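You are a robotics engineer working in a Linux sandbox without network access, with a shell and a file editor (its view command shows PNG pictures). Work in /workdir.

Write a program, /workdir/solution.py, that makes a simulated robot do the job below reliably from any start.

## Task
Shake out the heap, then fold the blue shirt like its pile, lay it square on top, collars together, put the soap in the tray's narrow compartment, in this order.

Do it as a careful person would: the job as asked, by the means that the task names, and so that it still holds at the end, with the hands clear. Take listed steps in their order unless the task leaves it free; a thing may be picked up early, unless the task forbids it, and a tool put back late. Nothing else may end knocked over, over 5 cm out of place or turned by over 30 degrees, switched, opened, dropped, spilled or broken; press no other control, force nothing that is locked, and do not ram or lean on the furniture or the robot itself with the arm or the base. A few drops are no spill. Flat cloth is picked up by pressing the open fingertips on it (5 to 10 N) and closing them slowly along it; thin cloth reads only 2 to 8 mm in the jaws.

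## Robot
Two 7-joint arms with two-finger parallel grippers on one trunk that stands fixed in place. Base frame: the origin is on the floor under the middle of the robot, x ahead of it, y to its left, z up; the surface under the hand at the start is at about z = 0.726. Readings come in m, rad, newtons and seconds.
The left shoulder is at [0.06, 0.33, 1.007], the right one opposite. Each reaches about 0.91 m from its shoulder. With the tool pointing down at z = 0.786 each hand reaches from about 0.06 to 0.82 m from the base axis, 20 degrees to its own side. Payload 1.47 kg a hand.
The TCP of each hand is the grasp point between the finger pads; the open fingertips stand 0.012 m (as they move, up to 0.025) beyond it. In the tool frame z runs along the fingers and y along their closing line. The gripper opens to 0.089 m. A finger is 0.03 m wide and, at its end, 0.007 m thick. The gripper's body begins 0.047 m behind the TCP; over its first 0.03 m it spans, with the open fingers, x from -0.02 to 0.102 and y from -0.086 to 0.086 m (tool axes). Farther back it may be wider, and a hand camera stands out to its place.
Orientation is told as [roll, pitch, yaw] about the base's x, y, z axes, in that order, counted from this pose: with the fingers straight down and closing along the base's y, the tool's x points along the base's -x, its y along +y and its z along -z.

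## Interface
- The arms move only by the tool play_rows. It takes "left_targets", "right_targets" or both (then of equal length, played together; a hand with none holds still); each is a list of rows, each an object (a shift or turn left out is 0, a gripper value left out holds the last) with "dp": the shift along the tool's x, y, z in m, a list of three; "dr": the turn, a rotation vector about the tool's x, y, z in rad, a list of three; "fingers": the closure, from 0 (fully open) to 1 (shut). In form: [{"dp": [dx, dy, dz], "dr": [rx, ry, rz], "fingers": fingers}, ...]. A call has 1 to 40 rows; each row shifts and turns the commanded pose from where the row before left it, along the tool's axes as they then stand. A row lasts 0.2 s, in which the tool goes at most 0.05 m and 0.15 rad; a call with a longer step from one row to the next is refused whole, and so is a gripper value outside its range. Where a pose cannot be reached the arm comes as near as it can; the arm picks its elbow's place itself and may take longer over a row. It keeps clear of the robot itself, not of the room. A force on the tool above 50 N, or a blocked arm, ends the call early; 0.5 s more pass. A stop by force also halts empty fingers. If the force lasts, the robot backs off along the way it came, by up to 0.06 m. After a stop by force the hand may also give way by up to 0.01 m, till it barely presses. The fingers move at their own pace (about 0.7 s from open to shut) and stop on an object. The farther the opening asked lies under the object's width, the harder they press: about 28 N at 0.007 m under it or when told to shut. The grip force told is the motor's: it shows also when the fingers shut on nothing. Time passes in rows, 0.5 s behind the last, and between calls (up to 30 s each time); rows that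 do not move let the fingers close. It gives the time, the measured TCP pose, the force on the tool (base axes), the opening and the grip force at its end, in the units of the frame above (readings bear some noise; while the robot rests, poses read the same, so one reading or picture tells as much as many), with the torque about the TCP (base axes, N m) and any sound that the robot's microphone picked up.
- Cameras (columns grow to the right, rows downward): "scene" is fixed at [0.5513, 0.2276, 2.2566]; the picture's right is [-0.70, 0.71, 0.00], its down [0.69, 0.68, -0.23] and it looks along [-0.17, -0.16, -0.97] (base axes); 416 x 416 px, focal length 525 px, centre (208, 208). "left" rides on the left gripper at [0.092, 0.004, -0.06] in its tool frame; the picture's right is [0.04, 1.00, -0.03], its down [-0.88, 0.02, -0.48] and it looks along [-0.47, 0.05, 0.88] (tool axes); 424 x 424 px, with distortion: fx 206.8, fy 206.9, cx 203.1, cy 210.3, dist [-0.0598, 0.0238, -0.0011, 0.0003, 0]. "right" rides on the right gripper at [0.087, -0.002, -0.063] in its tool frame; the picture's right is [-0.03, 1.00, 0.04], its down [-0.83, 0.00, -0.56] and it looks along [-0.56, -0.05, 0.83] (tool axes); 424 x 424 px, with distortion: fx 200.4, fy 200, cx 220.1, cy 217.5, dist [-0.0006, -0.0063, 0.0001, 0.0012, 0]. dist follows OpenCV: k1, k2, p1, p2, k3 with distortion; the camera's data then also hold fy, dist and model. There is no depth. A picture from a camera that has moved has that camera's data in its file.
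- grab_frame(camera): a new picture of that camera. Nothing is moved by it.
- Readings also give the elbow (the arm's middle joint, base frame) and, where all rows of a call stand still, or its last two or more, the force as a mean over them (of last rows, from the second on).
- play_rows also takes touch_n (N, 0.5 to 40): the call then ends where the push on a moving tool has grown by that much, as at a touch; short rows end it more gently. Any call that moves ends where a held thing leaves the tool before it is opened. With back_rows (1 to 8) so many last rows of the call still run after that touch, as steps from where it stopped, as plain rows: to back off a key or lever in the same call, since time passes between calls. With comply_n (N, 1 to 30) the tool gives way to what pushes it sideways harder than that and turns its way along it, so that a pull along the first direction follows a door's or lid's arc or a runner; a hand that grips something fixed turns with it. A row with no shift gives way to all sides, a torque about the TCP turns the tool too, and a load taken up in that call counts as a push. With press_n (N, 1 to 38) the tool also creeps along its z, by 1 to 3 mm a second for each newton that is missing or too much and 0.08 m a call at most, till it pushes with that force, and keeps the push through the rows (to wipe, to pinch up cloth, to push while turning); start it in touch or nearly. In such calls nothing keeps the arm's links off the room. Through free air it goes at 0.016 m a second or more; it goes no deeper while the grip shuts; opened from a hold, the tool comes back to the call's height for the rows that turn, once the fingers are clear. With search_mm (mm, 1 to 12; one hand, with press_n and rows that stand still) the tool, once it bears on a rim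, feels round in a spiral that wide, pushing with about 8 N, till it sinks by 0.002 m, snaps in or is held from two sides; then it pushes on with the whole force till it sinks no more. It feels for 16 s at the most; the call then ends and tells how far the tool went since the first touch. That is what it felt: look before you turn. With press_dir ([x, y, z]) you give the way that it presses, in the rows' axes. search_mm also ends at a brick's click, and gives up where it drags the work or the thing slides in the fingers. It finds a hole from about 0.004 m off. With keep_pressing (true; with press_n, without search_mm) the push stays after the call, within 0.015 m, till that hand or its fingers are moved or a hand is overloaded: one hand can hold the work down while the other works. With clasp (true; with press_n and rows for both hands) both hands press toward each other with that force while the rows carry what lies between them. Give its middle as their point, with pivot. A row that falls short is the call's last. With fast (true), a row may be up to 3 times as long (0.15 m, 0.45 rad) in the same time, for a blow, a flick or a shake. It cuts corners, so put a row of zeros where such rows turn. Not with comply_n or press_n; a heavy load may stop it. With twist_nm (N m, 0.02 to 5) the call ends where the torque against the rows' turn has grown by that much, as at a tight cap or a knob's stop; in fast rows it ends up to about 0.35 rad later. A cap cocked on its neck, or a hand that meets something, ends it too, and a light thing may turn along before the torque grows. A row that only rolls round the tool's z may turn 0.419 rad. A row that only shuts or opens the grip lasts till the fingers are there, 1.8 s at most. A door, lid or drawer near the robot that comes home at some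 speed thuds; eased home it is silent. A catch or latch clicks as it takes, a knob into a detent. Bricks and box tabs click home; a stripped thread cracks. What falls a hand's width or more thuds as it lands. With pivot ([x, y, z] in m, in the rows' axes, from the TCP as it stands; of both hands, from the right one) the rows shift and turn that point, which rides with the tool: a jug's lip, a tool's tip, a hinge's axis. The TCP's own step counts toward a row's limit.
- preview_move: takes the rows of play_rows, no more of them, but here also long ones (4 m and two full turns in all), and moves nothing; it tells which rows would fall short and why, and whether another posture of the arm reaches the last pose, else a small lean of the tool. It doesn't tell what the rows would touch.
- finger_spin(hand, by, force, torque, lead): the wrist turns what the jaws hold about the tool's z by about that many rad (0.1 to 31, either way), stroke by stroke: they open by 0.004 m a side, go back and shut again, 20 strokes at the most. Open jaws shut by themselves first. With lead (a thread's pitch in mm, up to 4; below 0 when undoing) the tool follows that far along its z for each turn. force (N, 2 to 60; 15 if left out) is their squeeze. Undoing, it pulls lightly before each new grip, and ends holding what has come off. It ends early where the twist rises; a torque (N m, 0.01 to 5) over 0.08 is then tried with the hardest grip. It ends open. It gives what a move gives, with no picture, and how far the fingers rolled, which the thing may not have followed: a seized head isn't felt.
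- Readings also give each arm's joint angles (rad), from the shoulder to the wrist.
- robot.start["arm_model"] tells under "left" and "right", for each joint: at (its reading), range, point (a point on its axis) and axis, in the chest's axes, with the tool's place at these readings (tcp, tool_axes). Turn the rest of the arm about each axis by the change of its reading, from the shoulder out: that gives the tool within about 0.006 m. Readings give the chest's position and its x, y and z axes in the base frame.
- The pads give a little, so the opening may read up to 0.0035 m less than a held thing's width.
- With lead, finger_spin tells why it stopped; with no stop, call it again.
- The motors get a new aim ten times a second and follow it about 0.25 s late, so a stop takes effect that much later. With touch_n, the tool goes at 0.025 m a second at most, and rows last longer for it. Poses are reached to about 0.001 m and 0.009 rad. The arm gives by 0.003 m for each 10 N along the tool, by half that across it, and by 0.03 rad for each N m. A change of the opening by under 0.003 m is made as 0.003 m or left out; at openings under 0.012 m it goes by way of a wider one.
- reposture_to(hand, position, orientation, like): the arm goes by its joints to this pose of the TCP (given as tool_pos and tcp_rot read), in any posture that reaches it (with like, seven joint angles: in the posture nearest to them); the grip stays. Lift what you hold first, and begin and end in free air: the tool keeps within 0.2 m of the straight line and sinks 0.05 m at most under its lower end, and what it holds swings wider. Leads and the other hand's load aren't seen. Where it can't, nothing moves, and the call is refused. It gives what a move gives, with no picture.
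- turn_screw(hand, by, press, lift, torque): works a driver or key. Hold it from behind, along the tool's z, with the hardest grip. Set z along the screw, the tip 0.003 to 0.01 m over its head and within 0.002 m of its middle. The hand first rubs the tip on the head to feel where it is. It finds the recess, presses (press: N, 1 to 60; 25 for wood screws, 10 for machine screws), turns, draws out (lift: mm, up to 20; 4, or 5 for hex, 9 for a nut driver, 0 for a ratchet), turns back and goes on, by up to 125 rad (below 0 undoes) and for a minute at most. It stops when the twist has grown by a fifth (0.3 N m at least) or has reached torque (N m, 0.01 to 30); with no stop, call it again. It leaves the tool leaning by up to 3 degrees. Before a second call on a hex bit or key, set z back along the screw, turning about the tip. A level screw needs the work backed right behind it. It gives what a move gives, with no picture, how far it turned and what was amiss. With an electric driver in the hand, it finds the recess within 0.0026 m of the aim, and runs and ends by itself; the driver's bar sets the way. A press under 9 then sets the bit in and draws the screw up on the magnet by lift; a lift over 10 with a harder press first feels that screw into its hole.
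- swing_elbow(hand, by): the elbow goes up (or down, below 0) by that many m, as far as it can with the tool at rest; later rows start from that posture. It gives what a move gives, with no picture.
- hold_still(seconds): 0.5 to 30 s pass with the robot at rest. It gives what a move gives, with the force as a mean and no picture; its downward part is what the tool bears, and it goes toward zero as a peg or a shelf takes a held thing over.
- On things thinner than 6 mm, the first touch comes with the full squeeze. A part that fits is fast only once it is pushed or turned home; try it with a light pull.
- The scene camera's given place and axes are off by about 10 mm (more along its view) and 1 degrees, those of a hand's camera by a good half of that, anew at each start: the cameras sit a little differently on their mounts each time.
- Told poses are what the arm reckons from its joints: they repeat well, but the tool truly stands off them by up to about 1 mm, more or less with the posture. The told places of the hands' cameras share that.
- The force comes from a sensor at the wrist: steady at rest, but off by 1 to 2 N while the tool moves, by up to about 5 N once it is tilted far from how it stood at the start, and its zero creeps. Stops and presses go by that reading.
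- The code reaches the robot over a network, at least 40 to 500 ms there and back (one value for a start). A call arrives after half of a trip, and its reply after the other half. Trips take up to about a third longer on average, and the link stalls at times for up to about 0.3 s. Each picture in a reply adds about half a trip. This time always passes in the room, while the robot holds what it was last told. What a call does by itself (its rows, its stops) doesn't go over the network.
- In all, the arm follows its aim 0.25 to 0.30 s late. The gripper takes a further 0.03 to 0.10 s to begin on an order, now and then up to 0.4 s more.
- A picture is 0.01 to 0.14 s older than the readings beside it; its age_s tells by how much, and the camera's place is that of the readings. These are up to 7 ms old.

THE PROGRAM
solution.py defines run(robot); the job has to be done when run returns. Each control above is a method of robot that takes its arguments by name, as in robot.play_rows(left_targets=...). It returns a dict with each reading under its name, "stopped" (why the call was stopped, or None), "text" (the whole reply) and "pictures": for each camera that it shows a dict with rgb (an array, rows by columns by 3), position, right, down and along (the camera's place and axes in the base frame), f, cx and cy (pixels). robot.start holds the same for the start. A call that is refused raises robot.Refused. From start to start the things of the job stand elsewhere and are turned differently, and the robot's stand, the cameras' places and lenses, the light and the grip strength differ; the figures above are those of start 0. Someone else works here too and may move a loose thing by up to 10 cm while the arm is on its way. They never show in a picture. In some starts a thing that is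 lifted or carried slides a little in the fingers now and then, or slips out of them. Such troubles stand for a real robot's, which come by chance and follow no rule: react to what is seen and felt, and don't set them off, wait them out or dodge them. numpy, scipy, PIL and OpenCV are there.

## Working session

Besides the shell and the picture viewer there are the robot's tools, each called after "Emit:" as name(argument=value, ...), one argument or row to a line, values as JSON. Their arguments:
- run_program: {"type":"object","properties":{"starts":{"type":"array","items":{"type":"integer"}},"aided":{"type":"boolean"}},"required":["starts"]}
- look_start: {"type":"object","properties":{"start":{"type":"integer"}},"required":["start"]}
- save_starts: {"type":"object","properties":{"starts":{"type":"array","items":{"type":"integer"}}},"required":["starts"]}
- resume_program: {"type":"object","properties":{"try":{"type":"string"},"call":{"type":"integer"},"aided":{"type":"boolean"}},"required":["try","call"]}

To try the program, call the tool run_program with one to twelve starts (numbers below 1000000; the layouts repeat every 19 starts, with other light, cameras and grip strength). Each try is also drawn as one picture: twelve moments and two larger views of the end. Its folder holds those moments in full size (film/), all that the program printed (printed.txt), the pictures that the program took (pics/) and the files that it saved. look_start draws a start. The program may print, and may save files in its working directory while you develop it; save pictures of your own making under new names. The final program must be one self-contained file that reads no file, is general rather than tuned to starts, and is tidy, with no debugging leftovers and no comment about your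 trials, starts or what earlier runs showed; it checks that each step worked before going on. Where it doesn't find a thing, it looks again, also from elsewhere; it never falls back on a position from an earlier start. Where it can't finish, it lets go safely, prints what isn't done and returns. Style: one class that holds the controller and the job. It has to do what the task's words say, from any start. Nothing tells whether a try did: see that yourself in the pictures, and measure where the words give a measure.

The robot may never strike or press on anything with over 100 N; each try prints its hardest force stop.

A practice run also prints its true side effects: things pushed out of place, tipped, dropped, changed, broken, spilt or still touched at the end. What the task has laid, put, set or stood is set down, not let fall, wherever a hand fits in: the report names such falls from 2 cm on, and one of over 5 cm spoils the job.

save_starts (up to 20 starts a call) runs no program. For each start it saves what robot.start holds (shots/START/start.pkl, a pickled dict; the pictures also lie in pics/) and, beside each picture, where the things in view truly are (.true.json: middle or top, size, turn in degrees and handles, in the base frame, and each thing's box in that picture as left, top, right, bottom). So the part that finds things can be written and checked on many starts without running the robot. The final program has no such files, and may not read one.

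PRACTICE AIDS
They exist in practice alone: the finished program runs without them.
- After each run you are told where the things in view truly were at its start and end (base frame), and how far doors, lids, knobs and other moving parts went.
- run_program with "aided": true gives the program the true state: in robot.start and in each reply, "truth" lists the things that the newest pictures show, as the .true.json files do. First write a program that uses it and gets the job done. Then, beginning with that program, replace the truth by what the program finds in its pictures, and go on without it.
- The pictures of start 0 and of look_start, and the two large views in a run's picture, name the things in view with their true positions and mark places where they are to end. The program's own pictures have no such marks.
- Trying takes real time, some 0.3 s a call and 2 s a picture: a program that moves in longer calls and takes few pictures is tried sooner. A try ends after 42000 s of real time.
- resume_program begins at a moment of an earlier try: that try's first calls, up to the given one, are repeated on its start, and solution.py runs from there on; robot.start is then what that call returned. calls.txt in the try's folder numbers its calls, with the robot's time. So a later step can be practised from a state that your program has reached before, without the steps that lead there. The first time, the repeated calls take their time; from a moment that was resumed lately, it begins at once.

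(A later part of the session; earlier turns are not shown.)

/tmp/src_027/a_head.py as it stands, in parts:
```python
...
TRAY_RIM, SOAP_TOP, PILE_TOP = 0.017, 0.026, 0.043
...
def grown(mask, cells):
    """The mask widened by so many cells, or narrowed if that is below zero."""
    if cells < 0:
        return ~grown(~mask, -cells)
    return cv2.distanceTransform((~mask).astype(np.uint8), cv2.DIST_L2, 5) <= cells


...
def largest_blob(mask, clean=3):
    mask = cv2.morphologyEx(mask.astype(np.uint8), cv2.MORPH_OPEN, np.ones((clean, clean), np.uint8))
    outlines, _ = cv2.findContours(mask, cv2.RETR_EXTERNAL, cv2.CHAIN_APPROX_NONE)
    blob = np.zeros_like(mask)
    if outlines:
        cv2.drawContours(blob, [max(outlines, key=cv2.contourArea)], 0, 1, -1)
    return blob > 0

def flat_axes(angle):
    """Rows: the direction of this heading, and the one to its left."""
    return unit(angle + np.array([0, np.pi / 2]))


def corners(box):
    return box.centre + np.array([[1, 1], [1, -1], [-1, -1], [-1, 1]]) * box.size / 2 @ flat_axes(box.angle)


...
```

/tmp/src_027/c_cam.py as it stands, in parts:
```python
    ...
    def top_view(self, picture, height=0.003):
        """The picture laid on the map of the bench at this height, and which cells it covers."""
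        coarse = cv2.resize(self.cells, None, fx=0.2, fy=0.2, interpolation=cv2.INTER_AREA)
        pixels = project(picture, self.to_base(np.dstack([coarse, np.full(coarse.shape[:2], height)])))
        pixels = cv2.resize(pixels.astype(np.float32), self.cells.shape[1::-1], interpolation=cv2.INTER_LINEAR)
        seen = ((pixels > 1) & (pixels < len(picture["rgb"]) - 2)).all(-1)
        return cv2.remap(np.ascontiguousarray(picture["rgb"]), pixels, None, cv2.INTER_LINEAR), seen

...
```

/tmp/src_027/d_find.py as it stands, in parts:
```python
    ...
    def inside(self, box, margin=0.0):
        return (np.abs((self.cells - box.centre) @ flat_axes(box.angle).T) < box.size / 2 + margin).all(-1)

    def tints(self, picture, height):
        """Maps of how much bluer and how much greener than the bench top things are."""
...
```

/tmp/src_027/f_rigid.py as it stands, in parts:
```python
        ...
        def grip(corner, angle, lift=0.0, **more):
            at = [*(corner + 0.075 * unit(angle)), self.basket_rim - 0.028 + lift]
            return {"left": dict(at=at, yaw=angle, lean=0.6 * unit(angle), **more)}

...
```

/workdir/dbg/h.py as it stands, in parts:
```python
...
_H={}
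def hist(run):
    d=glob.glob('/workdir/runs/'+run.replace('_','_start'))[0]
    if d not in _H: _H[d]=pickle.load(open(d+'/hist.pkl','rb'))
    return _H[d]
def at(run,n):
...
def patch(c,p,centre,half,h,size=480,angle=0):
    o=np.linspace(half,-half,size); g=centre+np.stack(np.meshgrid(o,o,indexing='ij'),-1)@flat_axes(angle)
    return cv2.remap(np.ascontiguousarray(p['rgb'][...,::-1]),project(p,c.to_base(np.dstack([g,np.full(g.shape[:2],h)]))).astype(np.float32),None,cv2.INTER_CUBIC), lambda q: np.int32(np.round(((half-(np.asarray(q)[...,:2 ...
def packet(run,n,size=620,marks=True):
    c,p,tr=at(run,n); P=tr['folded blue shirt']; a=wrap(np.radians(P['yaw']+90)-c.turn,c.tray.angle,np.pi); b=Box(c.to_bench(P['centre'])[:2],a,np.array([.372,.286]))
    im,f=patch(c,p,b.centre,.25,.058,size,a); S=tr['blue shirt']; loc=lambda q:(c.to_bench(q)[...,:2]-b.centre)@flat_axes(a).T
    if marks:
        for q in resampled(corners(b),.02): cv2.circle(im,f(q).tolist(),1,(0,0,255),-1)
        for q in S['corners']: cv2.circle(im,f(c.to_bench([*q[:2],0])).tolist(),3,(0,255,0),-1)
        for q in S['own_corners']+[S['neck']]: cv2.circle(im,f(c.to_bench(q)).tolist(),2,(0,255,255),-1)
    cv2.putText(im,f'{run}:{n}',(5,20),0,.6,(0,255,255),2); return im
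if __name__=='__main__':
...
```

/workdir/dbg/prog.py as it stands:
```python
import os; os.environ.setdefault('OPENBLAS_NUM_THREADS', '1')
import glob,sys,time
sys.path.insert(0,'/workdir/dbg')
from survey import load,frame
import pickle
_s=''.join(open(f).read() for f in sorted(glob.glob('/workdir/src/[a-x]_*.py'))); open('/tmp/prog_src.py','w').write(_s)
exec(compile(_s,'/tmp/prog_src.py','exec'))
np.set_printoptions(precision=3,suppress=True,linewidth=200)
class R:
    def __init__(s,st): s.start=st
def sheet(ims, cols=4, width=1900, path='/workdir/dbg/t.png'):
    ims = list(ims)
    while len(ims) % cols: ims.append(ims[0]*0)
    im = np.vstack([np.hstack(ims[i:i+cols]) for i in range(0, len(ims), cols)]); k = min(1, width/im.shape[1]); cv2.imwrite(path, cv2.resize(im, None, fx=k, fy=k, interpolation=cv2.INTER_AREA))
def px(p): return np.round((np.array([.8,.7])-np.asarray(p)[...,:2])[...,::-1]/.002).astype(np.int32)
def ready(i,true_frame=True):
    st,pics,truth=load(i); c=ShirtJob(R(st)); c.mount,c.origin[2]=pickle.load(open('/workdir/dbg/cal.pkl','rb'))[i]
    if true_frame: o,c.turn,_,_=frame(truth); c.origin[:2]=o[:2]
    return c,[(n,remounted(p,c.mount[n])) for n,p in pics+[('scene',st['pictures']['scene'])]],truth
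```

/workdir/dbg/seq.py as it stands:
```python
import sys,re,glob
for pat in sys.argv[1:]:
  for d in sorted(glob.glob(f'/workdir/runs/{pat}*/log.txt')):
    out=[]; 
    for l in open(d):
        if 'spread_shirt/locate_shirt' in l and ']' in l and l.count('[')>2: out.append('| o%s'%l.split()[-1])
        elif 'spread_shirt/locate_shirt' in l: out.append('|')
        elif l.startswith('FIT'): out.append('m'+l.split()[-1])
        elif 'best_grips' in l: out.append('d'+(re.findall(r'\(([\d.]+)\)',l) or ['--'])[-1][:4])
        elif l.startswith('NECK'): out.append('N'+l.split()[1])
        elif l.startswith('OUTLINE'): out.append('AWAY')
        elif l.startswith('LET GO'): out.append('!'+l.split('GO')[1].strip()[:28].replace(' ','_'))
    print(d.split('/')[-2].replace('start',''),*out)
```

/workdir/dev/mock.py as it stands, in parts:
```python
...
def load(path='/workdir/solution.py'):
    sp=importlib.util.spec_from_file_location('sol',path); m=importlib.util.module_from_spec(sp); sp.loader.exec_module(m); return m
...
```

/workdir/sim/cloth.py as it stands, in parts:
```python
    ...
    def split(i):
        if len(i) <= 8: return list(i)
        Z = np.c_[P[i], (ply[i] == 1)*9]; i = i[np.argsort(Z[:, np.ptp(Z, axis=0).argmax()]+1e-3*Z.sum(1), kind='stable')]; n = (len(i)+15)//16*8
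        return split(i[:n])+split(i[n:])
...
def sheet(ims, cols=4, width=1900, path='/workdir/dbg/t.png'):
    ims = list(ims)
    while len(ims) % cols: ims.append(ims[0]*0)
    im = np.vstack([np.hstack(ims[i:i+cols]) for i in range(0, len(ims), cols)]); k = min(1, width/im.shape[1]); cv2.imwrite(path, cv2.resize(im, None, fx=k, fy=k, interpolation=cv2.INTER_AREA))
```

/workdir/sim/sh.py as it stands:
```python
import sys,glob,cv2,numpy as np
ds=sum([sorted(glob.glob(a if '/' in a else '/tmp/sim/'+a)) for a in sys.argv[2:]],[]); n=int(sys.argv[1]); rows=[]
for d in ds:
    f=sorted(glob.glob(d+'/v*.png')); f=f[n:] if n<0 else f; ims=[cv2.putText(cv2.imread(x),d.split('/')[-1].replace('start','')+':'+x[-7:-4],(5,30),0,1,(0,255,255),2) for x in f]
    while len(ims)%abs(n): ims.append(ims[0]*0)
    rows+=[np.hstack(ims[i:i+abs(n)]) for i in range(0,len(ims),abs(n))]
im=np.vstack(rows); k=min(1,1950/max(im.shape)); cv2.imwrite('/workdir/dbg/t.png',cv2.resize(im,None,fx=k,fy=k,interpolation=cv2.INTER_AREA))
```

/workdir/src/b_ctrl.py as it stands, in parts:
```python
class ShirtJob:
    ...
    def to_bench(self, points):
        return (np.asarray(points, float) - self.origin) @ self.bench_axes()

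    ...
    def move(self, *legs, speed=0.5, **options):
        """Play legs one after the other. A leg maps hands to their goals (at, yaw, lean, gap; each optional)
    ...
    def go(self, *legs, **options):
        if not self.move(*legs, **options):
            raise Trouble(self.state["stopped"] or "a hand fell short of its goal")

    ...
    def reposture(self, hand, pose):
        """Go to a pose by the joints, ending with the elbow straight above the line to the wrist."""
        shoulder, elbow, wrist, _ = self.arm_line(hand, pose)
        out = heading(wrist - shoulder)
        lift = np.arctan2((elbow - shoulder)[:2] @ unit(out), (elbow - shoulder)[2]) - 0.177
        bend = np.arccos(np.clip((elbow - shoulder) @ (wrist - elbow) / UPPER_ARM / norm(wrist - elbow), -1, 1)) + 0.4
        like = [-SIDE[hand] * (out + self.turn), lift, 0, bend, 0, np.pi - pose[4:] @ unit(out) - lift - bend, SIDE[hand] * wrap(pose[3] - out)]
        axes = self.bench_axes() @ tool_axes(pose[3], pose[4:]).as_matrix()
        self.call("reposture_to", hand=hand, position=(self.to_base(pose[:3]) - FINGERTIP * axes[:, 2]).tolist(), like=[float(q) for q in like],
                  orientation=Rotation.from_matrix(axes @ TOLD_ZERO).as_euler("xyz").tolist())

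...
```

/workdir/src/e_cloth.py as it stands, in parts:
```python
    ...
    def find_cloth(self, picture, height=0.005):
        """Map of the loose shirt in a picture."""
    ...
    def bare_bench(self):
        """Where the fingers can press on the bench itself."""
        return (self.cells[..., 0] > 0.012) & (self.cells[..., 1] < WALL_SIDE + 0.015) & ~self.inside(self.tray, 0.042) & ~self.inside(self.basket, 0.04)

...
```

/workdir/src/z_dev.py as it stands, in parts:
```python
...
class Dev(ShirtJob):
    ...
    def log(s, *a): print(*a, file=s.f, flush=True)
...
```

Emit:
resume_program(
  try="027_start118",
  call=173,
  aided=true,
)

```text
start 118: the program ran to its end; ended at 489 s after 58 calls; force stops 0; side effects: shirt basket hangs over the edge; picture: runs/029_start118/film.png
truly, at the start (base frame, m): blue shirt middle [0.555, 0.065, 0.777], its own corners (two of the hem, then the upper outer ends) [[0.494, 0.027, 0.739], [0.606, 0.063, 0.745], [0.57, -0.03, 0.738], [0.515, 0.096, 0.738]], the middle of its top edge [0.679, -0.002, 0.745], 13% lying open; soap middle [0.422, 0.392, 0.749], turned -145.0 degrees; tray's narrow compartment top [0.502, -0.478, 0.741], turned -85.0 degrees
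truly, at the end (base frame, m): blue shirt middle [0.612, 0.035, 0.741], its own corners (two of the hem, then the upper outer ends) [[0.809, 0.402, 0.739], [0.398, 0.376, 0.742], [0.396, -0.131, 0.738], [0.789, -0.169, 0.738]], the middle of its top edge [0.626, -0.258, 0.739], 88% lying open; soap middle [0.957, 0.448, 0.753], turned -176.0 degrees; tray's narrow compartment top [0.502, -0.478, 0.741], turned -85.0 degrees
```

```bash
cd /workdir; python3 dbg/seq.py 028 029; grep -n "stopped\|LET GO\|REFUSED" runs/028_start129/log.txt | cut -c1-260; python3 sim/sh.py 4 'runs/02[89]_start*'
```

```text
028_129 AWAY | o0.59 m0.39 d0.08 | o0.64 m0.44 d0.18 | o0.64 m0.44 d0.11 | o0.67 m0.40 d0.08 N0.29 | o0.55 m0.35 d0.04 !stopped_in_row_3_(left_hand) | o0.55 m0.35
029_118 AWAY | o0.51 m0.40 d0.01 | o0.77 m0.36 d0.06 N0.71 | o0.88 AWAY
141:LET GO stopped in row 3 (left hand): the force on the tool passed its limit at 210 N (the readings are from after the stop); the commanded pose is now the measured one
```

View /workdir/dbg/t.png

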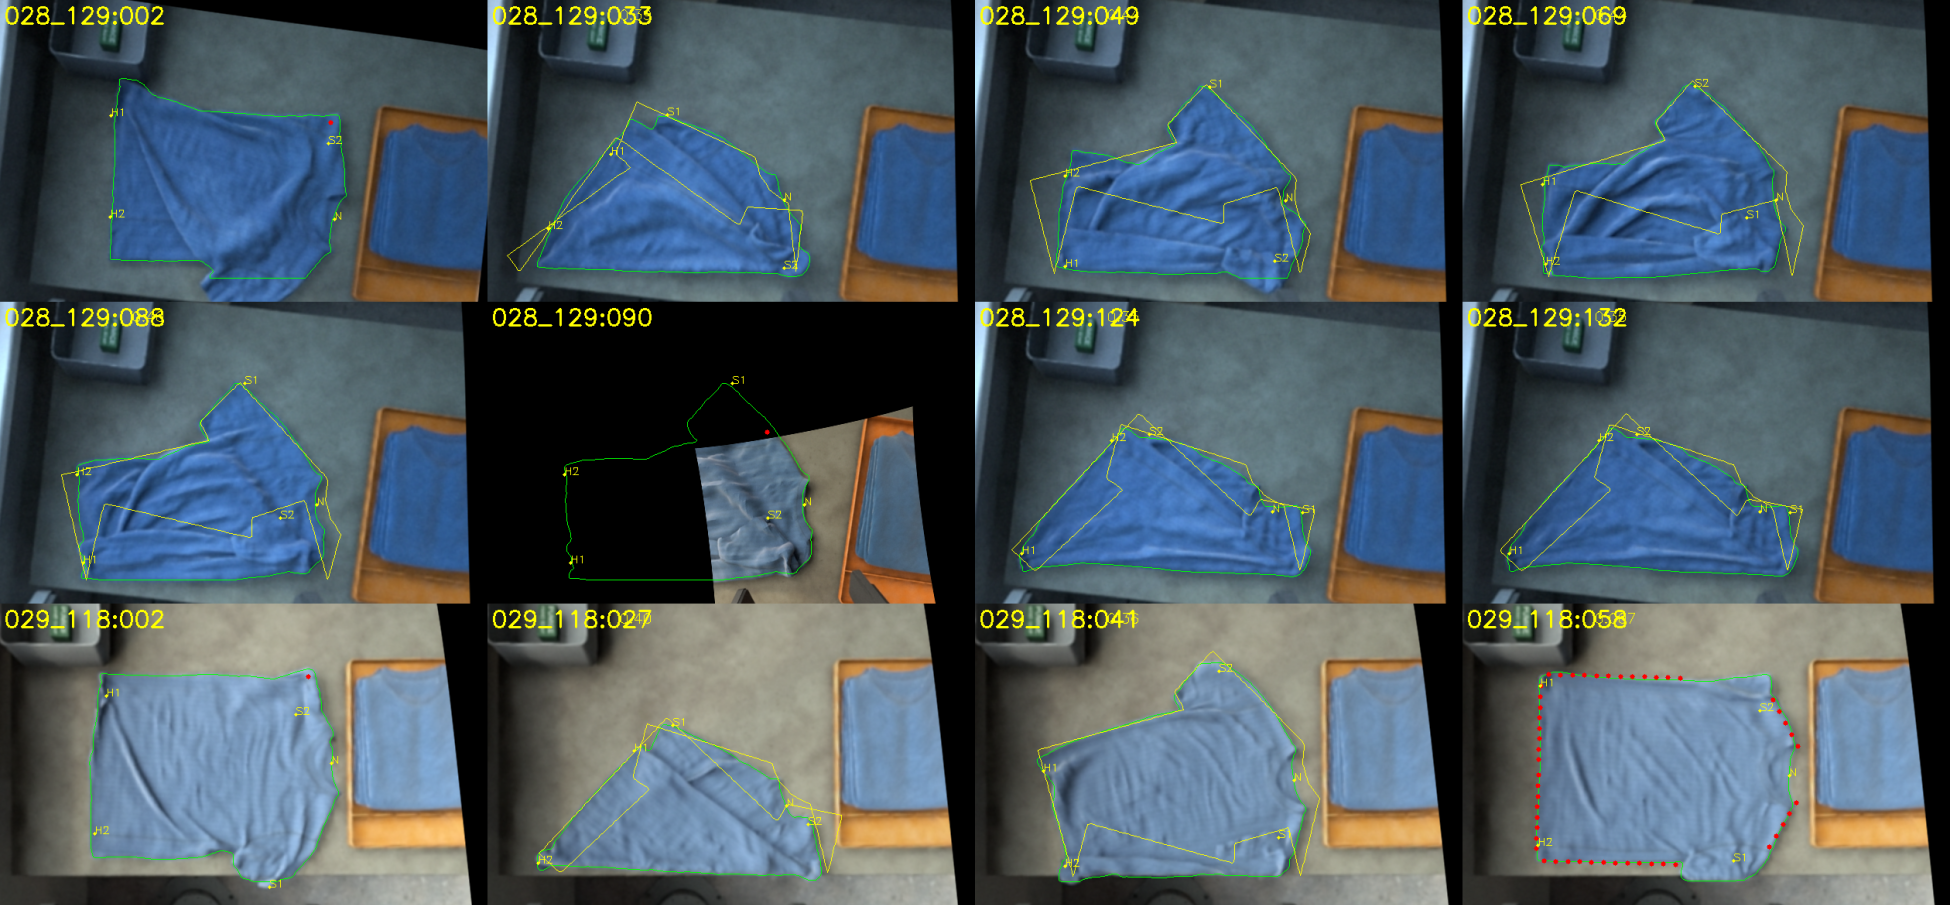

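```bash
cd /workdir; head -3 runs/028_start129/log.txt | cut -c1-200; sed -n 134,146p runs/028_start129/log.txt | cut -c1-260; python3 - <<'E'
import pickle
for r,n in (('028_start129',5),('027_start129',184),('027_start118',173)):
    m=pickle.load(open(f'/workdir/runs/{r}/hist.pkl','rb'))[n][3]; print(r,m['origin'],m['turn'])
E
ls -la --time-style=full-iso runs/028_start129/log.txt runs/029_start118/log.txt /tmp/e.py
```

```text
[1] experiment/resume 1s t=354.4 
[2] pic left experiment/locate_shirt [40, 35, -1] [14, 36, 0] [-13, 3, -4] [33, -21, -1] [13, -22, -1] 0.78
OUTLINE [ 0.25   0.356 -1.653] [ -8  -8  -6  -3   2  -1  -3  -2  10   6 -11 -29 -36 -42 -51 -56 -56 -55 -54 -54 -21 -35 -45 -56 -65 -81 -71 -52 -35 -40  -1   2   5 -11 -37 -35 -30 -30 -26 -25 -22 -22 
[123] travel/reposture 1s t=594.4  r:[ 0.15  -0.368  0.542] w=88.8 F=[ 1.3 -0.8  0.5]
[124] pic left spread_shirt/locate_shirt [5, 52, -1] [34, 29, 0] [16, -21, -1] [36, 19, 0] [16, -13, -1] 0.55
FIT [-0.228  0.381  5.462] 0.004 0.35
   best_grips ({'left': ([0.044, 0.514]), 'right': ([0.318, 0.116])}, (0.5267349845437634), (0.04658635636992364))
[125] travel/reposture 2s t=597.6  l:[0.044 0.514 0.141] w=88.3 F=[ 1.  -0.1 -0.8]
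[126] travel/reposture 2s t=599.6  r:[0.318 0.116 0.144] w=88.8 F=[0.9 0.  0.4]
[127] spread_shirt/pinch 1s t=600.7  row 3 (left hand): the force on the tool passed its limit at 210 N (the reading l:[0.046 0.514 0.069] w=45.1 F=[ 0.4 -1.2  1. ] r:[0.323 0.12  0.087] w=45.1 F=[1.3 1.1 8.1]
LET GO stopped in row 3 (left hand): the force on the tool passed its limit at 210 N (the readings are from after the stop); the commanded pose is now the measured one
[128] let_go/let_go 1s t=601.9  l:[0.046 0.511 0.069] w=74.0 F=[ 1.6 -8.5  0. ] r:[0.317 0.115 0.068] w=75.3 F=[0.8 0.2 0.8]
[129] let_go/let_go 1s t=603.5  l:[0.046 0.515 0.2  ] w=88.3 F=[ 0.6  0.2 -0.6] r:[0.316 0.116 0.2  ] w=88.8 F=[0.8 0.4 0.6]
[130] travel/reposture 2s t=605.8  l:[0.091 0.17  0.56 ] w=88.3 F=[ 1.2 -0.2 -0.7]
[131] travel/reposture 2s t=608.6  r:[ 0.151 -0.367  0.542] w=88.8 F=[ 1.2 -0.9  0.4]
[132] pic left spread_shirt/locate_shirt [5, 52, -1] [34, 29, 0] [16, -21, -1] [36, 19, 0] [16, -13, -1] 0.55
028_start129 [ 0.35596494 -0.07431316  0.73720005] 0.07547677949183487
027_start129 [ 0.26235732 -0.11054558  0.72430025] -0.04425358896677309
027_start118 [ 0.35596494 -0.07431316  0.73720005] 0.07547677949183487
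-rw-r--r-- 1 agent agent  3719 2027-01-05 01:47:31.309977990 +0000 /tmp/e.py
-rw-r--r-- 1 agent agent 15811 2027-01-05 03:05:26.810201508 +0000 runs/028_start129/log.txt
-rw-r--r-- 1 agent agent  6868 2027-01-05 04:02:08.082364110 +0000 runs/029_start118/log.txt
```

```bash
cd /workdir; ./ed <<'E'
rep("""        self.go(at(0.02), {**at(0.0), "speed": 0.1}, speed=0.35)""", """        self.go({h: dict(gap=gap) for h in grips}, at(0.02), {**at(0.0), "speed": 0.1}, speed=0.35)""")
rep("""        self.go(grip(0.035), speed=0.2)
        self.move(grip(0.005), touch_n=4)""", """        self.go(grip(0.035), touch_n=8)
        self.move(grip(0.005), touch_n=4)""")
rep("self.turnovers = 24, 0", "self.turnovers = 32, 0")
E
cd dbg; cat > cp.py <<'E'
from h import *
ims=[]
for d in sorted(glob.glob('/workdir/runs/02[67]_start*')):
    run=d.split('/')[-1].replace('start','')
    ns=[int(l[1:l.index(']')]) for l in open(d+'/log.txt') if 'pic right check_packet/look_at' in l]
    for n in ns:
        c,p,tr=at(run,n)
        if c.to_bench(p['position'])[2]<.45: continue
        pile,height=c.pile,PILE_TOP+.015
        blue,_=c.tints(p,height); packet=largest_blob((blue>.25)&c.inside(pile,.12),5)
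        loc=(c.cells[packet]-pile.centre)@flat_axes(pile.angle).T
        print(run,n,'over: back %.3f collar %.3f right %.3f left %.3f'%(-loc[:,0].min()-pile.size[0]/2,loc[:,0].max()-pile.size[0]/2,-loc[:,1].min()-pile.size[1]/2,loc[:,1].max()-pile.size[1]/2),(packet&~c.inside(pile,.02)).sum())
        if (packet&~c.inside(pile,.018)).sum()>5:
            im,f=patch(c,p,pile.centre,.25,.058,600,pile.angle); cv2.polylines(im,[f(corners(pile))],True,(0,0,255)); cv2.putText(im,f'{run}:{n}',(5,20),0,.6,(0,255,255),2); ims.append(im)
    import h; h._H.clear()
sheet(ims,3)
E
python3 cp.py
```

```text
026_114 171 over: back -0.003 collar 0.004 right 0.001 left 0.009 0
026_115 220 over: back 0.007 collar 0.004 right 0.001 left -0.008 0
026_117 183 over: back 0.010 collar 0.008 right 0.008 left -0.007 0
026_119 184 over: back 0.011 collar -0.004 right -0.001 left -0.000 0
026_121 188 over: back 0.002 collar 0.000 right 0.008 left 0.006 0
026_124 194 over: back 0.017 collar 0.008 right 0.001 left -0.006 0
027_120 158 over: back -0.001 collar 0.012 right -0.001 left 0.004 0
027_122 163 over: back -0.004 collar 0.012 right 0.012 left 0.002 0
027_123 180 over: back -0.001 collar -0.005 right -0.001 left 0.004 0
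027_125 160 over: back -0.001 collar 0.022 right -0.005 left 0.007 9
027_126 174 over: back 0.008 collar 0.010 right -0.003 left 0.007 0
027_127 183 over: back 0.004 collar 0.022 right -0.002 left 0.012 12
027_128 178 over: back 0.001 collar 0.024 right 0.002 left -0.000 14
027_128 323 over: back 0.007 collar 0.012 right 0.000 left 0.007 0
027_130 168 over: back 0.008 collar 0.006 right 0.002 left 0.005 0
027_131 171 over: back 0.007 collar 0.014 right -0.006 left -0.002 0
027_132 178 over: back -0.004 collar 0.015 right -0.001 left 0.003 0
```

View /workdir/dbg/t.png

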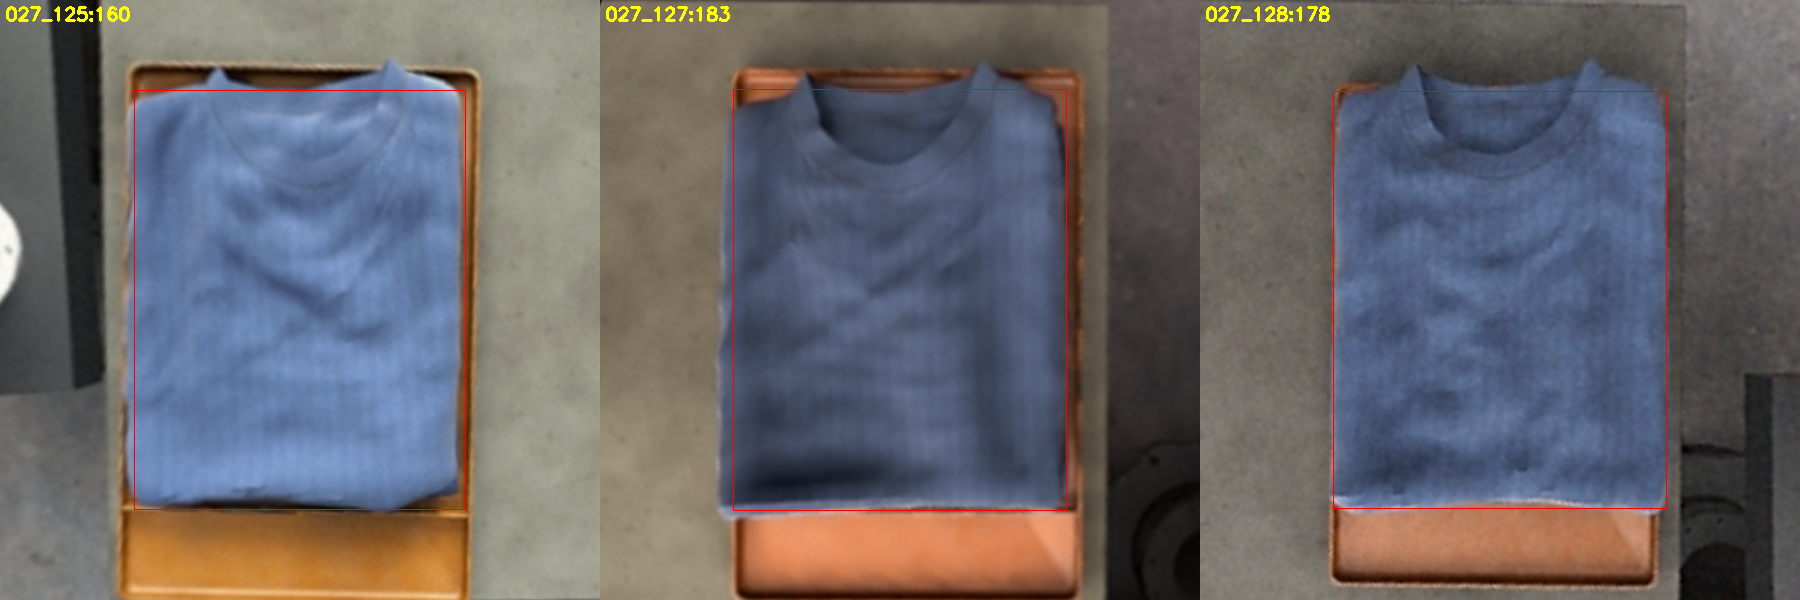

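```bash
cd /workdir/dbg; cat meas.py; python3 meas.py 026; python3 meas.py 027; python3 - <<'E'
from h import *
for run,n in (('027_127',183),('027_128',178)):
    c,p,tr=at(run,n); print(tr['blue shirt']); print(tr['folded blue shirt'])
E
```

```text
from h import *
for d in sorted(glob.glob('../runs/'+sys.argv[1]+'*')):
    run=d.split('/')[-1].replace('start',''); c,p,tr=at(run,-2)
    if 'folded blue shirt' not in tr or not c.tray: continue
    S,P=tr['blue shirt'],tr['folded blue shirt']
    a=wrap(np.radians(P['yaw']+90)-c.turn,c.tray.angle,np.pi); loc=lambda q:np.int32(1000*np.r_[(c.to_bench(q)[:2]-c.to_bench(P['centre'])[:2])@flat_axes(a).T,q[2]-P['foot_top_z'][1]])
    K=np.array([loc(q) for q in S['corners']]); K=K[np.argsort(heading(K))]
    print(run,'mid',loc(S['centre']),'top',int(1000*(S['top_z']-P['foot_top_z'][1])),P['size'],'neck',loc(S['neck']),'corners',*K,'hem',*[loc(q)[:2] for q in S['own_corners'][:2]])
026_114 mid [-14   8  14] top 51 [0.286, 0.372, 0.02] neck [158  19   6] corners [-151 -122   19] [ 145 -133   10] [144 133  34] [-171  138   35] hem [138  41] [126 -38]
026_115 mid [-17  -5  14] top 42 [0.286, 0.372, 0.02] neck [162  -1   2] corners [-167 -123   32] [ 148 -134   25] [152 128  11] [-173  115   29] hem [117  -5] [101 -42]
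026_117 mid [-18  -7  14] top 48 [0.286, 0.372, 0.02] neck [154   0   5] corners [-171 -136   28] [ 149 -136   34] [144 123   9] [-179  122   24] hem [111   5] [119 -59]
026_119 mid [-31  -1  14] top 51 [0.286, 0.372, 0.02] neck [151   4   2] corners [-188 -118   40] [ 134 -129   24] [144 128  10] [-180  116   29] hem [105  19] [105 -34]
026_121 mid [-15   3  14] top 48 [0.286, 0.372, 0.02] neck [156  16   3] corners [-152 -138   27] [ 157 -121   22] [149 130  14] [-172  129   24] hem [137  54] [116 -33]
026_124 mid [-18  -5  13] top 50 [0.286, 0.372, 0.02] neck [165  -3   2] corners [-180 -123   22] [ 157 -139   10] [141 116  15] [-181  115   25] hem [96 -4] [127 -44]
027_118 mid [-160  526  -37] top -4 [0.286, 0.372, 0.02] neck [-271  250  -41] corners [ 76 338 -39] [ 81 827 -31] [-319  899  -41] [-349  254  -47] hem [-319  899] [  9 840]
027_120 mid [-11   3  13] top 45 [0.286, 0.372, 0.02] neck [170   5   2] corners [-149 -130   27] [ 161 -140    1] [149 140  31] [-167  131   32] hem [108  44] [113 -23]
027_122 mid [-10   0  14] top 53 [0.286, 0.372, 0.02] neck [172  -6   2] corners [-166 -106   23] [ 161 -144    4] [155 134  27] [-169  124   29] hem [127  43] [106 -46]
027_123 mid [-17   3  11] top 42 [0.286, 0.372, 0.02] neck [156 -15   1] corners [-181 -119   19] [ 143 -138   18] [138 140   1] [-159  142   20] hem [125  44] [103 -49]
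027_125 mid [-8  6 13] top 46 [0.286, 0.372, 0.02] neck [172  -1   2] corners [-153 -127   18] [ 172 -133   -4] [148 132  32] [-175  130   18] hem [136  78] [112   5]
027_126 mid [-22   3  11] top 47 [0.286, 0.372, 0.02] neck [162  -5   1] corners [-171 -124   27] [ 155 -136   14] [140 140   7] [-175  134   29] hem [107  51] [115 -31]
027_127 mid [-16   6  12] top 45 [0.286, 0.372, 0.02] neck [170   0   2] corners [-179 -117   31] [ 158 -128   14] [151 143   8] [-180  136   27] hem [123  53] [118 -20]
027_128 mid [-17  -3  16] top 56 [0.286, 0.372, 0.02] neck [172  -2   3] corners [-172 -128   23] [ 174 -133   15] [159 138  22] [-178  116   17] hem [101   5] [73  0]
027_129 mid [-154  545  -36] top -3 [0.286, 0.372, 0.02] neck [-151  271  -42] corners [ 57 365 -32] [ 43 857 -30] [-346  889  -42] [-341  272  -31] hem [-44 884] [-309  854]
027_130 mid [-20   3  12] top 54 [0.286, 0.372, 0.02] neck [162  -4   1] corners [-181 -124   20] [ 150 -137    5] [144 140  11] [-183  125   39] hem [102  46] [119 -19]
027_131 mid [-15   1  13] top 41 [0.286, 0.372, 0.02] neck [166  -5   2] corners [-184 -114   24] [ 162 -135    3] [150 133  15] [-171  130   24] hem [122  37] [106 -12]
027_132 mid [-12   4  13] top 50 [0.286, 0.372, 0.02] neck [175  -3   2] corners [-177 -118   33] [ 159 -120   17] [165 137   3] [-162  135   31] hem [110  21] [108 -21]
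{'name': 'blue shirt', 'centre': [0.541, -0.402, 0.786], 'corners': [[0.393, -0.26, 0.807], [0.434, -0.595, 0.788], [0.702, -0.546, 0.782], [0.644, -0.221, 0.803]], 'top_z': 0.821, 'own_corners': [[0.608, -0.532, 0.776], [0.533, -0.539, 0.783], [0.59, -0.442, 0.789], [0.501, -0.429, 0.783]], 'lies_open': 0.28, 'neck': [0.563, -0.587, 0.776]}
{'name': 'folded blue shirt', 'centre': [0.536, -0.419, 0.764], 'size': [0.286, 0.372, 0.02], 'yaw': -172.0, 'tilt': 0, 'foot_top_z': [0.755, 0.774]}
{'name': 'blue shirt', 'centre': [0.405, -0.527, 0.777], 'corners': [[0.277, -0.361, 0.788], [0.276, -0.701, 0.787], [0.536, -0.706, 0.778], [0.534, -0.37, 0.789]], 'top_z': 0.812, 'own_corners': [[0.432, -0.648, 0.769], [0.357, -0.658, 0.772], [0.452, -0.566, 0.775], [0.35, -0.579, 0.766]], 'lies_open': 0.29, 'neck': [0.403, -0.715, 0.767]}
{'name': 'folded blue shirt', 'centre': [0.407, -0.538, 0.755], 'size': [0.286, 0.372, 0.02], 'yaw': -180.0, 'tilt': 0, 'foot_top_z': [0.745, 0.764]}
```

```bash
cd /workdir; ./lg 027_127 184 260 | cut -c1-210 | grep -v "pic \|reposture"; echo; ./lg 027_128 180 205 | cut -c1-210| grep -v "pic \|reposture"; echo; grep -n "carry_soap" runs/027_start128/log.txt | tail -12 | cut -c1-200
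```

```text
[184] let_go/let_go 1s t=345.5 l:[.091 .17 .559] w=88.8 [-.2 -.1 -.5] r:[.044 -.278 .432] w=88.8 [.5 .7 .]
[185] let_go/let_go 1s t=346.5 l:[.091 .17 .559] w=88.8 [-.1 -.2 -.5] r:[.044 -.278 .432] w=88.8 [.4 .9 .]
[192] hoist/pinch 1s t=356.2 l:[.324 .435 .003] w=45.1 [.1 -. -.1]
[193] hoist/pinch 1s t=357.0 l:[.324 .436 -.001] w=45.1 [.2 -.1 -.2]
[194] hoist/pinch 1s t=357.8 l:[.324 .436 -.002] w=45.6 [-2.5 .3 5.9]
[195] hoist/pinch 2s t=360.2 l:[.324 .435 .025] w=.0 [.2 -. -.3]
LET GO the shirt is not in the jaws
[196] let_go/let_go 1s t=361.2 l:[.324 .435 .025] w=30.1 [.1 -. -.3] r:[.154 -.243 .376] w=88.8 [.7 .8 -.3]
[197] let_go/let_go 1s t=363.1 l:[.323 .435 .2] w=88.3 [. .1 -.3] r:[.154 -.243 .376] w=88.8 [.8 .9 -.2]
[205] hoist/pinch 1s t=374.8 l:[.33 .422 .003] w=44.8 [. .1 -.2]
[206] hoist/pinch 1s t=375.8 l:[.33 .422 -.001] w=44.8 [. .2 -.3]
[207] hoist/pinch 1s t=376.6 l:[.331 .422 -.001] w=45.1 [-2.8 .2 5.1]
[208] hoist/pinch 2s t=379.1 row 6 (left hand): the held thing left the tool; the commanded pose is now the l:[.329 .421 .024] w=.0 [-.1 .4 -.8]
LET GO stopped in row 6 (left hand): the held thing left the tool; the commanded pose is now the measured one
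[209] let_go/let_go 1s t=381.3 l:[.329 .422 .023] w=30.1 [.1 .1 -.3] r:[.154 -.243 .376] w=88.8 [.5 .8 -.1]
[210] let_go/let_go 1s t=383.4 l:[.329 .422 .2] w=88.3 [.1 .2 -.2] r:[.154 -.243 .376] w=88.8 [.2 .9 -.2]
[218] hoist/pinch 1s t=395.7 l:[.325 .43 .003] w=45.1 [.1 -.2 -.5]
[219] hoist/pinch 0s t=396.5 l:[.325 .43 -.001] w=45.1 [.1 -. -.2]
[220] hoist/pinch 1s t=397.4 l:[.326 .43 -.002] w=45.1 [-3.3 .5 6.4]
[221] hoist/pinch 2s t=399.8 l:[.325 .43 .024] w=.0 [.1 .1 -.3]
LET GO the shirt is not in the jaws
[222] let_go/let_go 1s t=401.0 l:[.325 .43 .024] w=30.1 [.2 -. -.3] r:[.154 -.243 .377] w=88.8 [.7 .9 -.3]
[223] let_go/let_go 1s t=402.9 l:[.325 .43 .201] w=88.3 [.2 -. -.3] r:[.154 -.243 .377] w=88.8 [.7 1.1 -.1]
[231] hoist/pinch 1s t=414.5 l:[.331 .427 .003] w=45.1 [.2 -.1 -.3]
[232] hoist/pinch 1s t=415.3 l:[.331 .427 -.001] w=45.1 [.1 -.3 -.5]
[233] hoist/pinch 1s t=416.1 l:[.33 .427 -.002] w=45.1 [-3.8 .4 7.4]
[234] hoist/pinch 2s t=418.7 l:[.33 .426 .025] w=.0 [.3 -. -.4]
LET GO the shirt is not in the jaws
[235] let_go/let_go 1s t=419.7 l:[.33 .426 .025] w=30.1 [.1 -. -.3] r:[.154 -.243 .377] w=88.8 [.6 .8 -.2]
[236] let_go/let_go 1s t=421.6 l:[.33 .426 .2] w=88.3 [.2 .1 -.3] r:[.154 -.243 .376] w=88.8 [.6 .8 -.2]
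 find_tray Box(centre=([.179, -.293]), angle=(-1.5707963267948966), size=([.486, .318]))
 find_pile Box(centre=([.19 , -.333]), angle=(-1.5707963267948966), size=([.386, .3]))
[241] put_tray/turn_tray 1s t=430.9 r:[.179 -.053 .019] w=88.8 [-.1 .4 .]
[242] put_tray/turn_tray 3s t=434.1 row 11 (right hand): TOUCH r:[.179 -.053 -.008] w=88.8 [-1. .2 1.1]
[243] put_tray/turn_tray 58s t=439.3 r:[.054 -.413 -.007] w=89.3 [-.1 2.9 5.2]
[244] put_tray/turn_tray 6s t=440.3 r:[.054 -.414 -.009] w=88.8 [-.4 .1 .1]
[245] put_tray/turn_tray 1s t=441.4 r:[.053 -.413 .141] w=88.8 [-.3 .1 -.4]
 find_tray Box(centre=([.291, -.413]), angle=(.019228399657994943), size=([.486, .318]))
 find_pile Box(centre=([.338, -.407]), angle=(.0243854092912571), size=([.38 , .299]))
 find_basket (Box(centre=([.671, .473]), angle=(6.661338147750939e-16), size=([.249, .216])), (.08600000000000002))
[253] put_basket/move_basket 1s t=450.8 l:[.621 .365 .093] w=49.6 [.3 -.2 -.4]
[254] put_basket/move_basket 1s t=452.9 l:[.622 .365 .058] w=49.6 [-.2 -.2 -.3]
[255] put_basket/move_basket 1s t=454.1 l:[.622 .365 .058] w=2.9 [-.3 -.4 -.3]
[256] put_basket/move_basket 4s t=456.5 l:[.355 .367 .06] w=2.9 [.4 -.5 -1.9]
[257] put_basket/move_basket 1s t=457.8 l:[.355 .366 .06] w=40.0 [-. -.2 -.5]
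[258] put_basket/move_basket 1s t=459.6 l:[.326 .367 .161] w=88.8 [-.1 -.3 -.4]

[180] let_go/let_go 1s t=416.1 l:[.091 .17 .559] w=88.3 [-.2 -.1 .4] r:[.103 -.277 .438] w=88.8 [.2 -.4 .2]
[187] hoist/pinch 22s t=427.3 r:[.169 -.316 .051] w=45.1 [-.2 .5 5.]
[188] hoist/pinch 134s t=434.6 r:[.168 -.315 .078] w=3.2 [.4 -.2 -.6]
[189] take_back/hoist 35s t=437.9 r:[.241 .22 .82] w=3.2 [.2 .6 -1.5]
[190] hoist/shake 20s t=440.3 r:[.241 .22 .821] w=2.9 [-.5 .1 -1.5]
[191] stack_shirt/take_back 32s t=443.7 r:[.254 .231 .052] w=2.4 [-.3 -.9 2.2]
[192] take_back/release 34s t=446.7 r:[.254 .229 .19] w=88.8 [.3 -.4 -.2]
 find_tray Box(centre=([.172, -.287]), angle=(-1.5707963267948966), size=([.459, .3]))
 find_pile Box(centre=([.167, -.315]), angle=(-1.56186799289573), size=([.348, .28]))
[197] put_tray/turn_tray 1s t=458.4 r:[.172 -.061 .02] w=88.8 [.5 . .4]
[198] put_tray/turn_tray 2s t=461.6 row 11 (right hand): TOUCH r:[.172 -.061 -.007] w=88.8 [.3 -.3 .3]
[199] put_tray/turn_tray 7s t=467.1 r:[.054 -.426 -.005] w=88.8 [2. -1.8 -3.9]
[200] put_tray/turn_tray 1s t=468.5 r:[.052 -.426 -.004] w=88.8 [-.2 -.4 -.1]
[201] put_tray/turn_tray 1s t=470.6 r:[.052 -.427 .146] w=88.8 [.2 -.3 .4]
 find_tray Box(centre=([.278, -.412]), angle=(.061533593665420216), size=([.459, .3]))
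 find_pile Box(centre=([.308, -.412]), angle=(.06988600753558682), size=([.349, .287]))

417:[356] store_soap/carry_soap 2s t=855.7  l:[0.393 0.47  0.006] w=42.4 F=[-0.3  0.5  0.3]
418:[357] store_soap/carry_soap 5s t=859.8  l:[0.233 0.22  0.027] w=42.4 F=[-0.4  0.6 -1. ]
419:[358] store_soap/carry_soap 3s t=862.1  row 1 (left hand): the force on the tool changed by as much as was asked; the c l:[0.234 0.219 0.003] w=42.4 F=[-0.2  0.5  0.3]
420:[359] store_soap/carry_soap 1s t=863.5  l:[0.234 0.219 0.002] w=54.4 F=[-0.1  0.5  0.2]
421:[360] store_soap/carry_soap 2s t=865.9  l:[0.234 0.22  0.143] w=88.3 F=[-0.1  0.7 -0.1]
433:[368] store_soap/carry_soap 1s t=879.8  r:[0.235 0.219 0.039] w=71.5 F=[ 0.5 -0.6  0.6]
434:[369] store_soap/carry_soap 2s t=882.0  r:[0.235 0.219 0.009] w=71.5 F=[ 0.3 -0.3  0.7]
435:[370] store_soap/carry_soap 2s t=884.0  r:[0.235 0.219 0.01 ] w=44.0 F=[0.4 0.1 2.3]
436:[371] store_soap/carry_soap 7s t=889.4  r:[ 0.078 -0.452  0.027] w=44.0 F=[ 0.1 -1.6  1.7]
437:[372] store_soap/carry_soap 3s t=890.8  row 1 (right hand): the force on the tool changed by as much as was asked; the  r:[ 0.078 -0.45   0.026] w=44.0 F=[ 0.4 -0.1  2. ]
438:[373] store_soap/carry_soap 2s t=892.2  r:[ 0.078 -0.451  0.026] w=56.0 F=[ 0.4 -0.8  1. ]
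439:[374] store_soap/carry_soap 1s t=894.3  r:[ 0.077 -0.451  0.166] w=88.8 F=[ 0.4 -0.7  0.8]
```

```bash
cd /workdir; ./lg 027_127 186 191 | cut -c1-150; cd dbg; cat > fp.py <<'E'
from h import *
import h
ims=[]
for d in sorted(glob.glob('/workdir/runs/02[467]_start*')):
    run=d.split('/')[-1].replace('start','')
    L=[(int(l[1:l.index(']')]),l.split()[2],l.split()[3]) for l in open(d+'/log.txt') if ' pic ' in l and ('locate_shirt' in l or '/trail' in l)]
    out=[]
    for n,cam,who in L[:3]+[x for x in L if 'take_back' in x[2]][:3]:
        c,p,tr=at(run,n); blue,_=c.tints(p,.005); cl=c.find_cloth(p)
        pile=c.inside(c.pile,-.03)&(blue!=0); rest=c.bare_bench()&~grown(cl,15)&~c.inside(c.pile,.05)&(abs(c.cells[...,1])<.6)&(c.cells[...,0]<.75)
        er=cv2.erode(blue.astype(np.float32),np.ones((21,21)))
        out.append('%s c%.2f p%.2f bg%.2f'%(cam[0],np.median(blue[cl]) if cl.any() else 0,np.median(blue[pile]) if pile.any() else 0,er[rest].max()))
        if 'take_back' in who and run=='027_127' and len(ims)<3:
            v=c.top_view(p)[0][...,::-1].copy(); cv2.drawContours(v,cv2.findContours(cl.astype(np.uint8),0,1)[0],-1,(0,255,0),1); ims.append(v)
    print(run,' | '.join(out)); h._H.clear()
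sheet(ims,3)
E
python3 fp.py
```

```text
[187] pic left take_back/locate_shirt .28
[188] pic right take_back/locate_shirt .28
[189] pic scene take_back/locate_shirt .28
024_21 l c0.54 p0.69 bg0.03 | r c0.50 p0.63 bg0.02 | l c0.64 p0.69 bg0.03
024_28 l c0.55 p0.62 bg0.01 | l c0.52 p0.49 bg0.01 | l c0.62 p0.62 bg0.01
024_29 
026_114 l c0.53 p0.64 bg0.02 | r c0.51 p0.66 bg0.10 | l c0.61 p0.64 bg0.01
026_115 l c0.49 p0.61 bg0.02 | l c0.51 p0.47 bg0.01 | l c0.64 p0.63 bg0.03
026_117 l c0.52 p0.70 bg0.02 | l c0.56 p0.59 bg0.01 | l c0.66 p0.70 bg0.01
026_119 l c0.62 p0.83 bg0.11 | l c0.60 p0.00 bg0.11 | l c0.64 p0.84 bg0.09
026_121 l c0.57 p0.72 bg0.08 | l c0.59 p0.72 bg0.07 | r c0.56 p0.75 bg0.06
026_124 l c0.60 p0.78 bg0.04 | l c0.67 p0.64 bg0.05 | l c0.67 p0.77 bg0.02
027_118 l c0.51 p0.57 bg0.03 | l c0.50 p0.50 bg0.04 | l c0.54 p0.56 bg0.03
027_120 l c0.54 p0.65 bg0.02 | r c0.54 p0.69 bg0.01 | l c0.63 p0.65 bg0.01
027_122 l c0.53 p0.64 bg0.02 | r c0.67 p0.80 bg0.04 | l c0.62 p0.64 bg0.02
027_123 l c0.49 p0.56 bg0.01 | l c0.49 p0.47 bg0.00 | l c0.56 p0.56 bg0.00
027_125 l c0.58 p0.68 bg0.02 | r c0.62 p0.75 bg0.09 | l c0.67 p0.68 bg0.01
027_126 l c0.65 p0.74 bg0.02 | l c0.61 p0.60 bg0.04 | l c0.71 p0.73 bg0.01
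027_127 l c0.58 p0.67 bg0.03 | l c0.52 p0.59 bg0.01 | l c0.63 p0.67 bg0.02 | l c0.30 p0.60 bg0.03 | r c0.51 p0.64 bg0.03 | s c0.26 p0.59 bg0.25
027_128 l c0.50 p0.59 bg0.01 | l c0.51 p0.54 bg0.00 | l c0.57 p0.59 bg0.00 | l c0.42 p0.54 bg0.01 | r c0.49 p0.58 bg0.00 | s c0.58 p0.67 bg0.12
027_129 l c0.65 p0.78 bg0.03 | r c0.00 p0.81 bg0.02 | r c0.61 p0.81 bg0.02
027_130 l c0.56 p0.63 bg0.01 | l c0.53 p0.60 bg0.01 | l c0.61 p0.63 bg0.01
027_131 l c0.48 p0.57 bg0.02 | l c0.49 p0.58 bg0.01 | r c0.57 p0.69 bg0.02
027_132 l c0.51 p0.62 bg0.01 | l c0.52 p0.00 bg0.01 | l c0.60 p0.61 bg0.01
```

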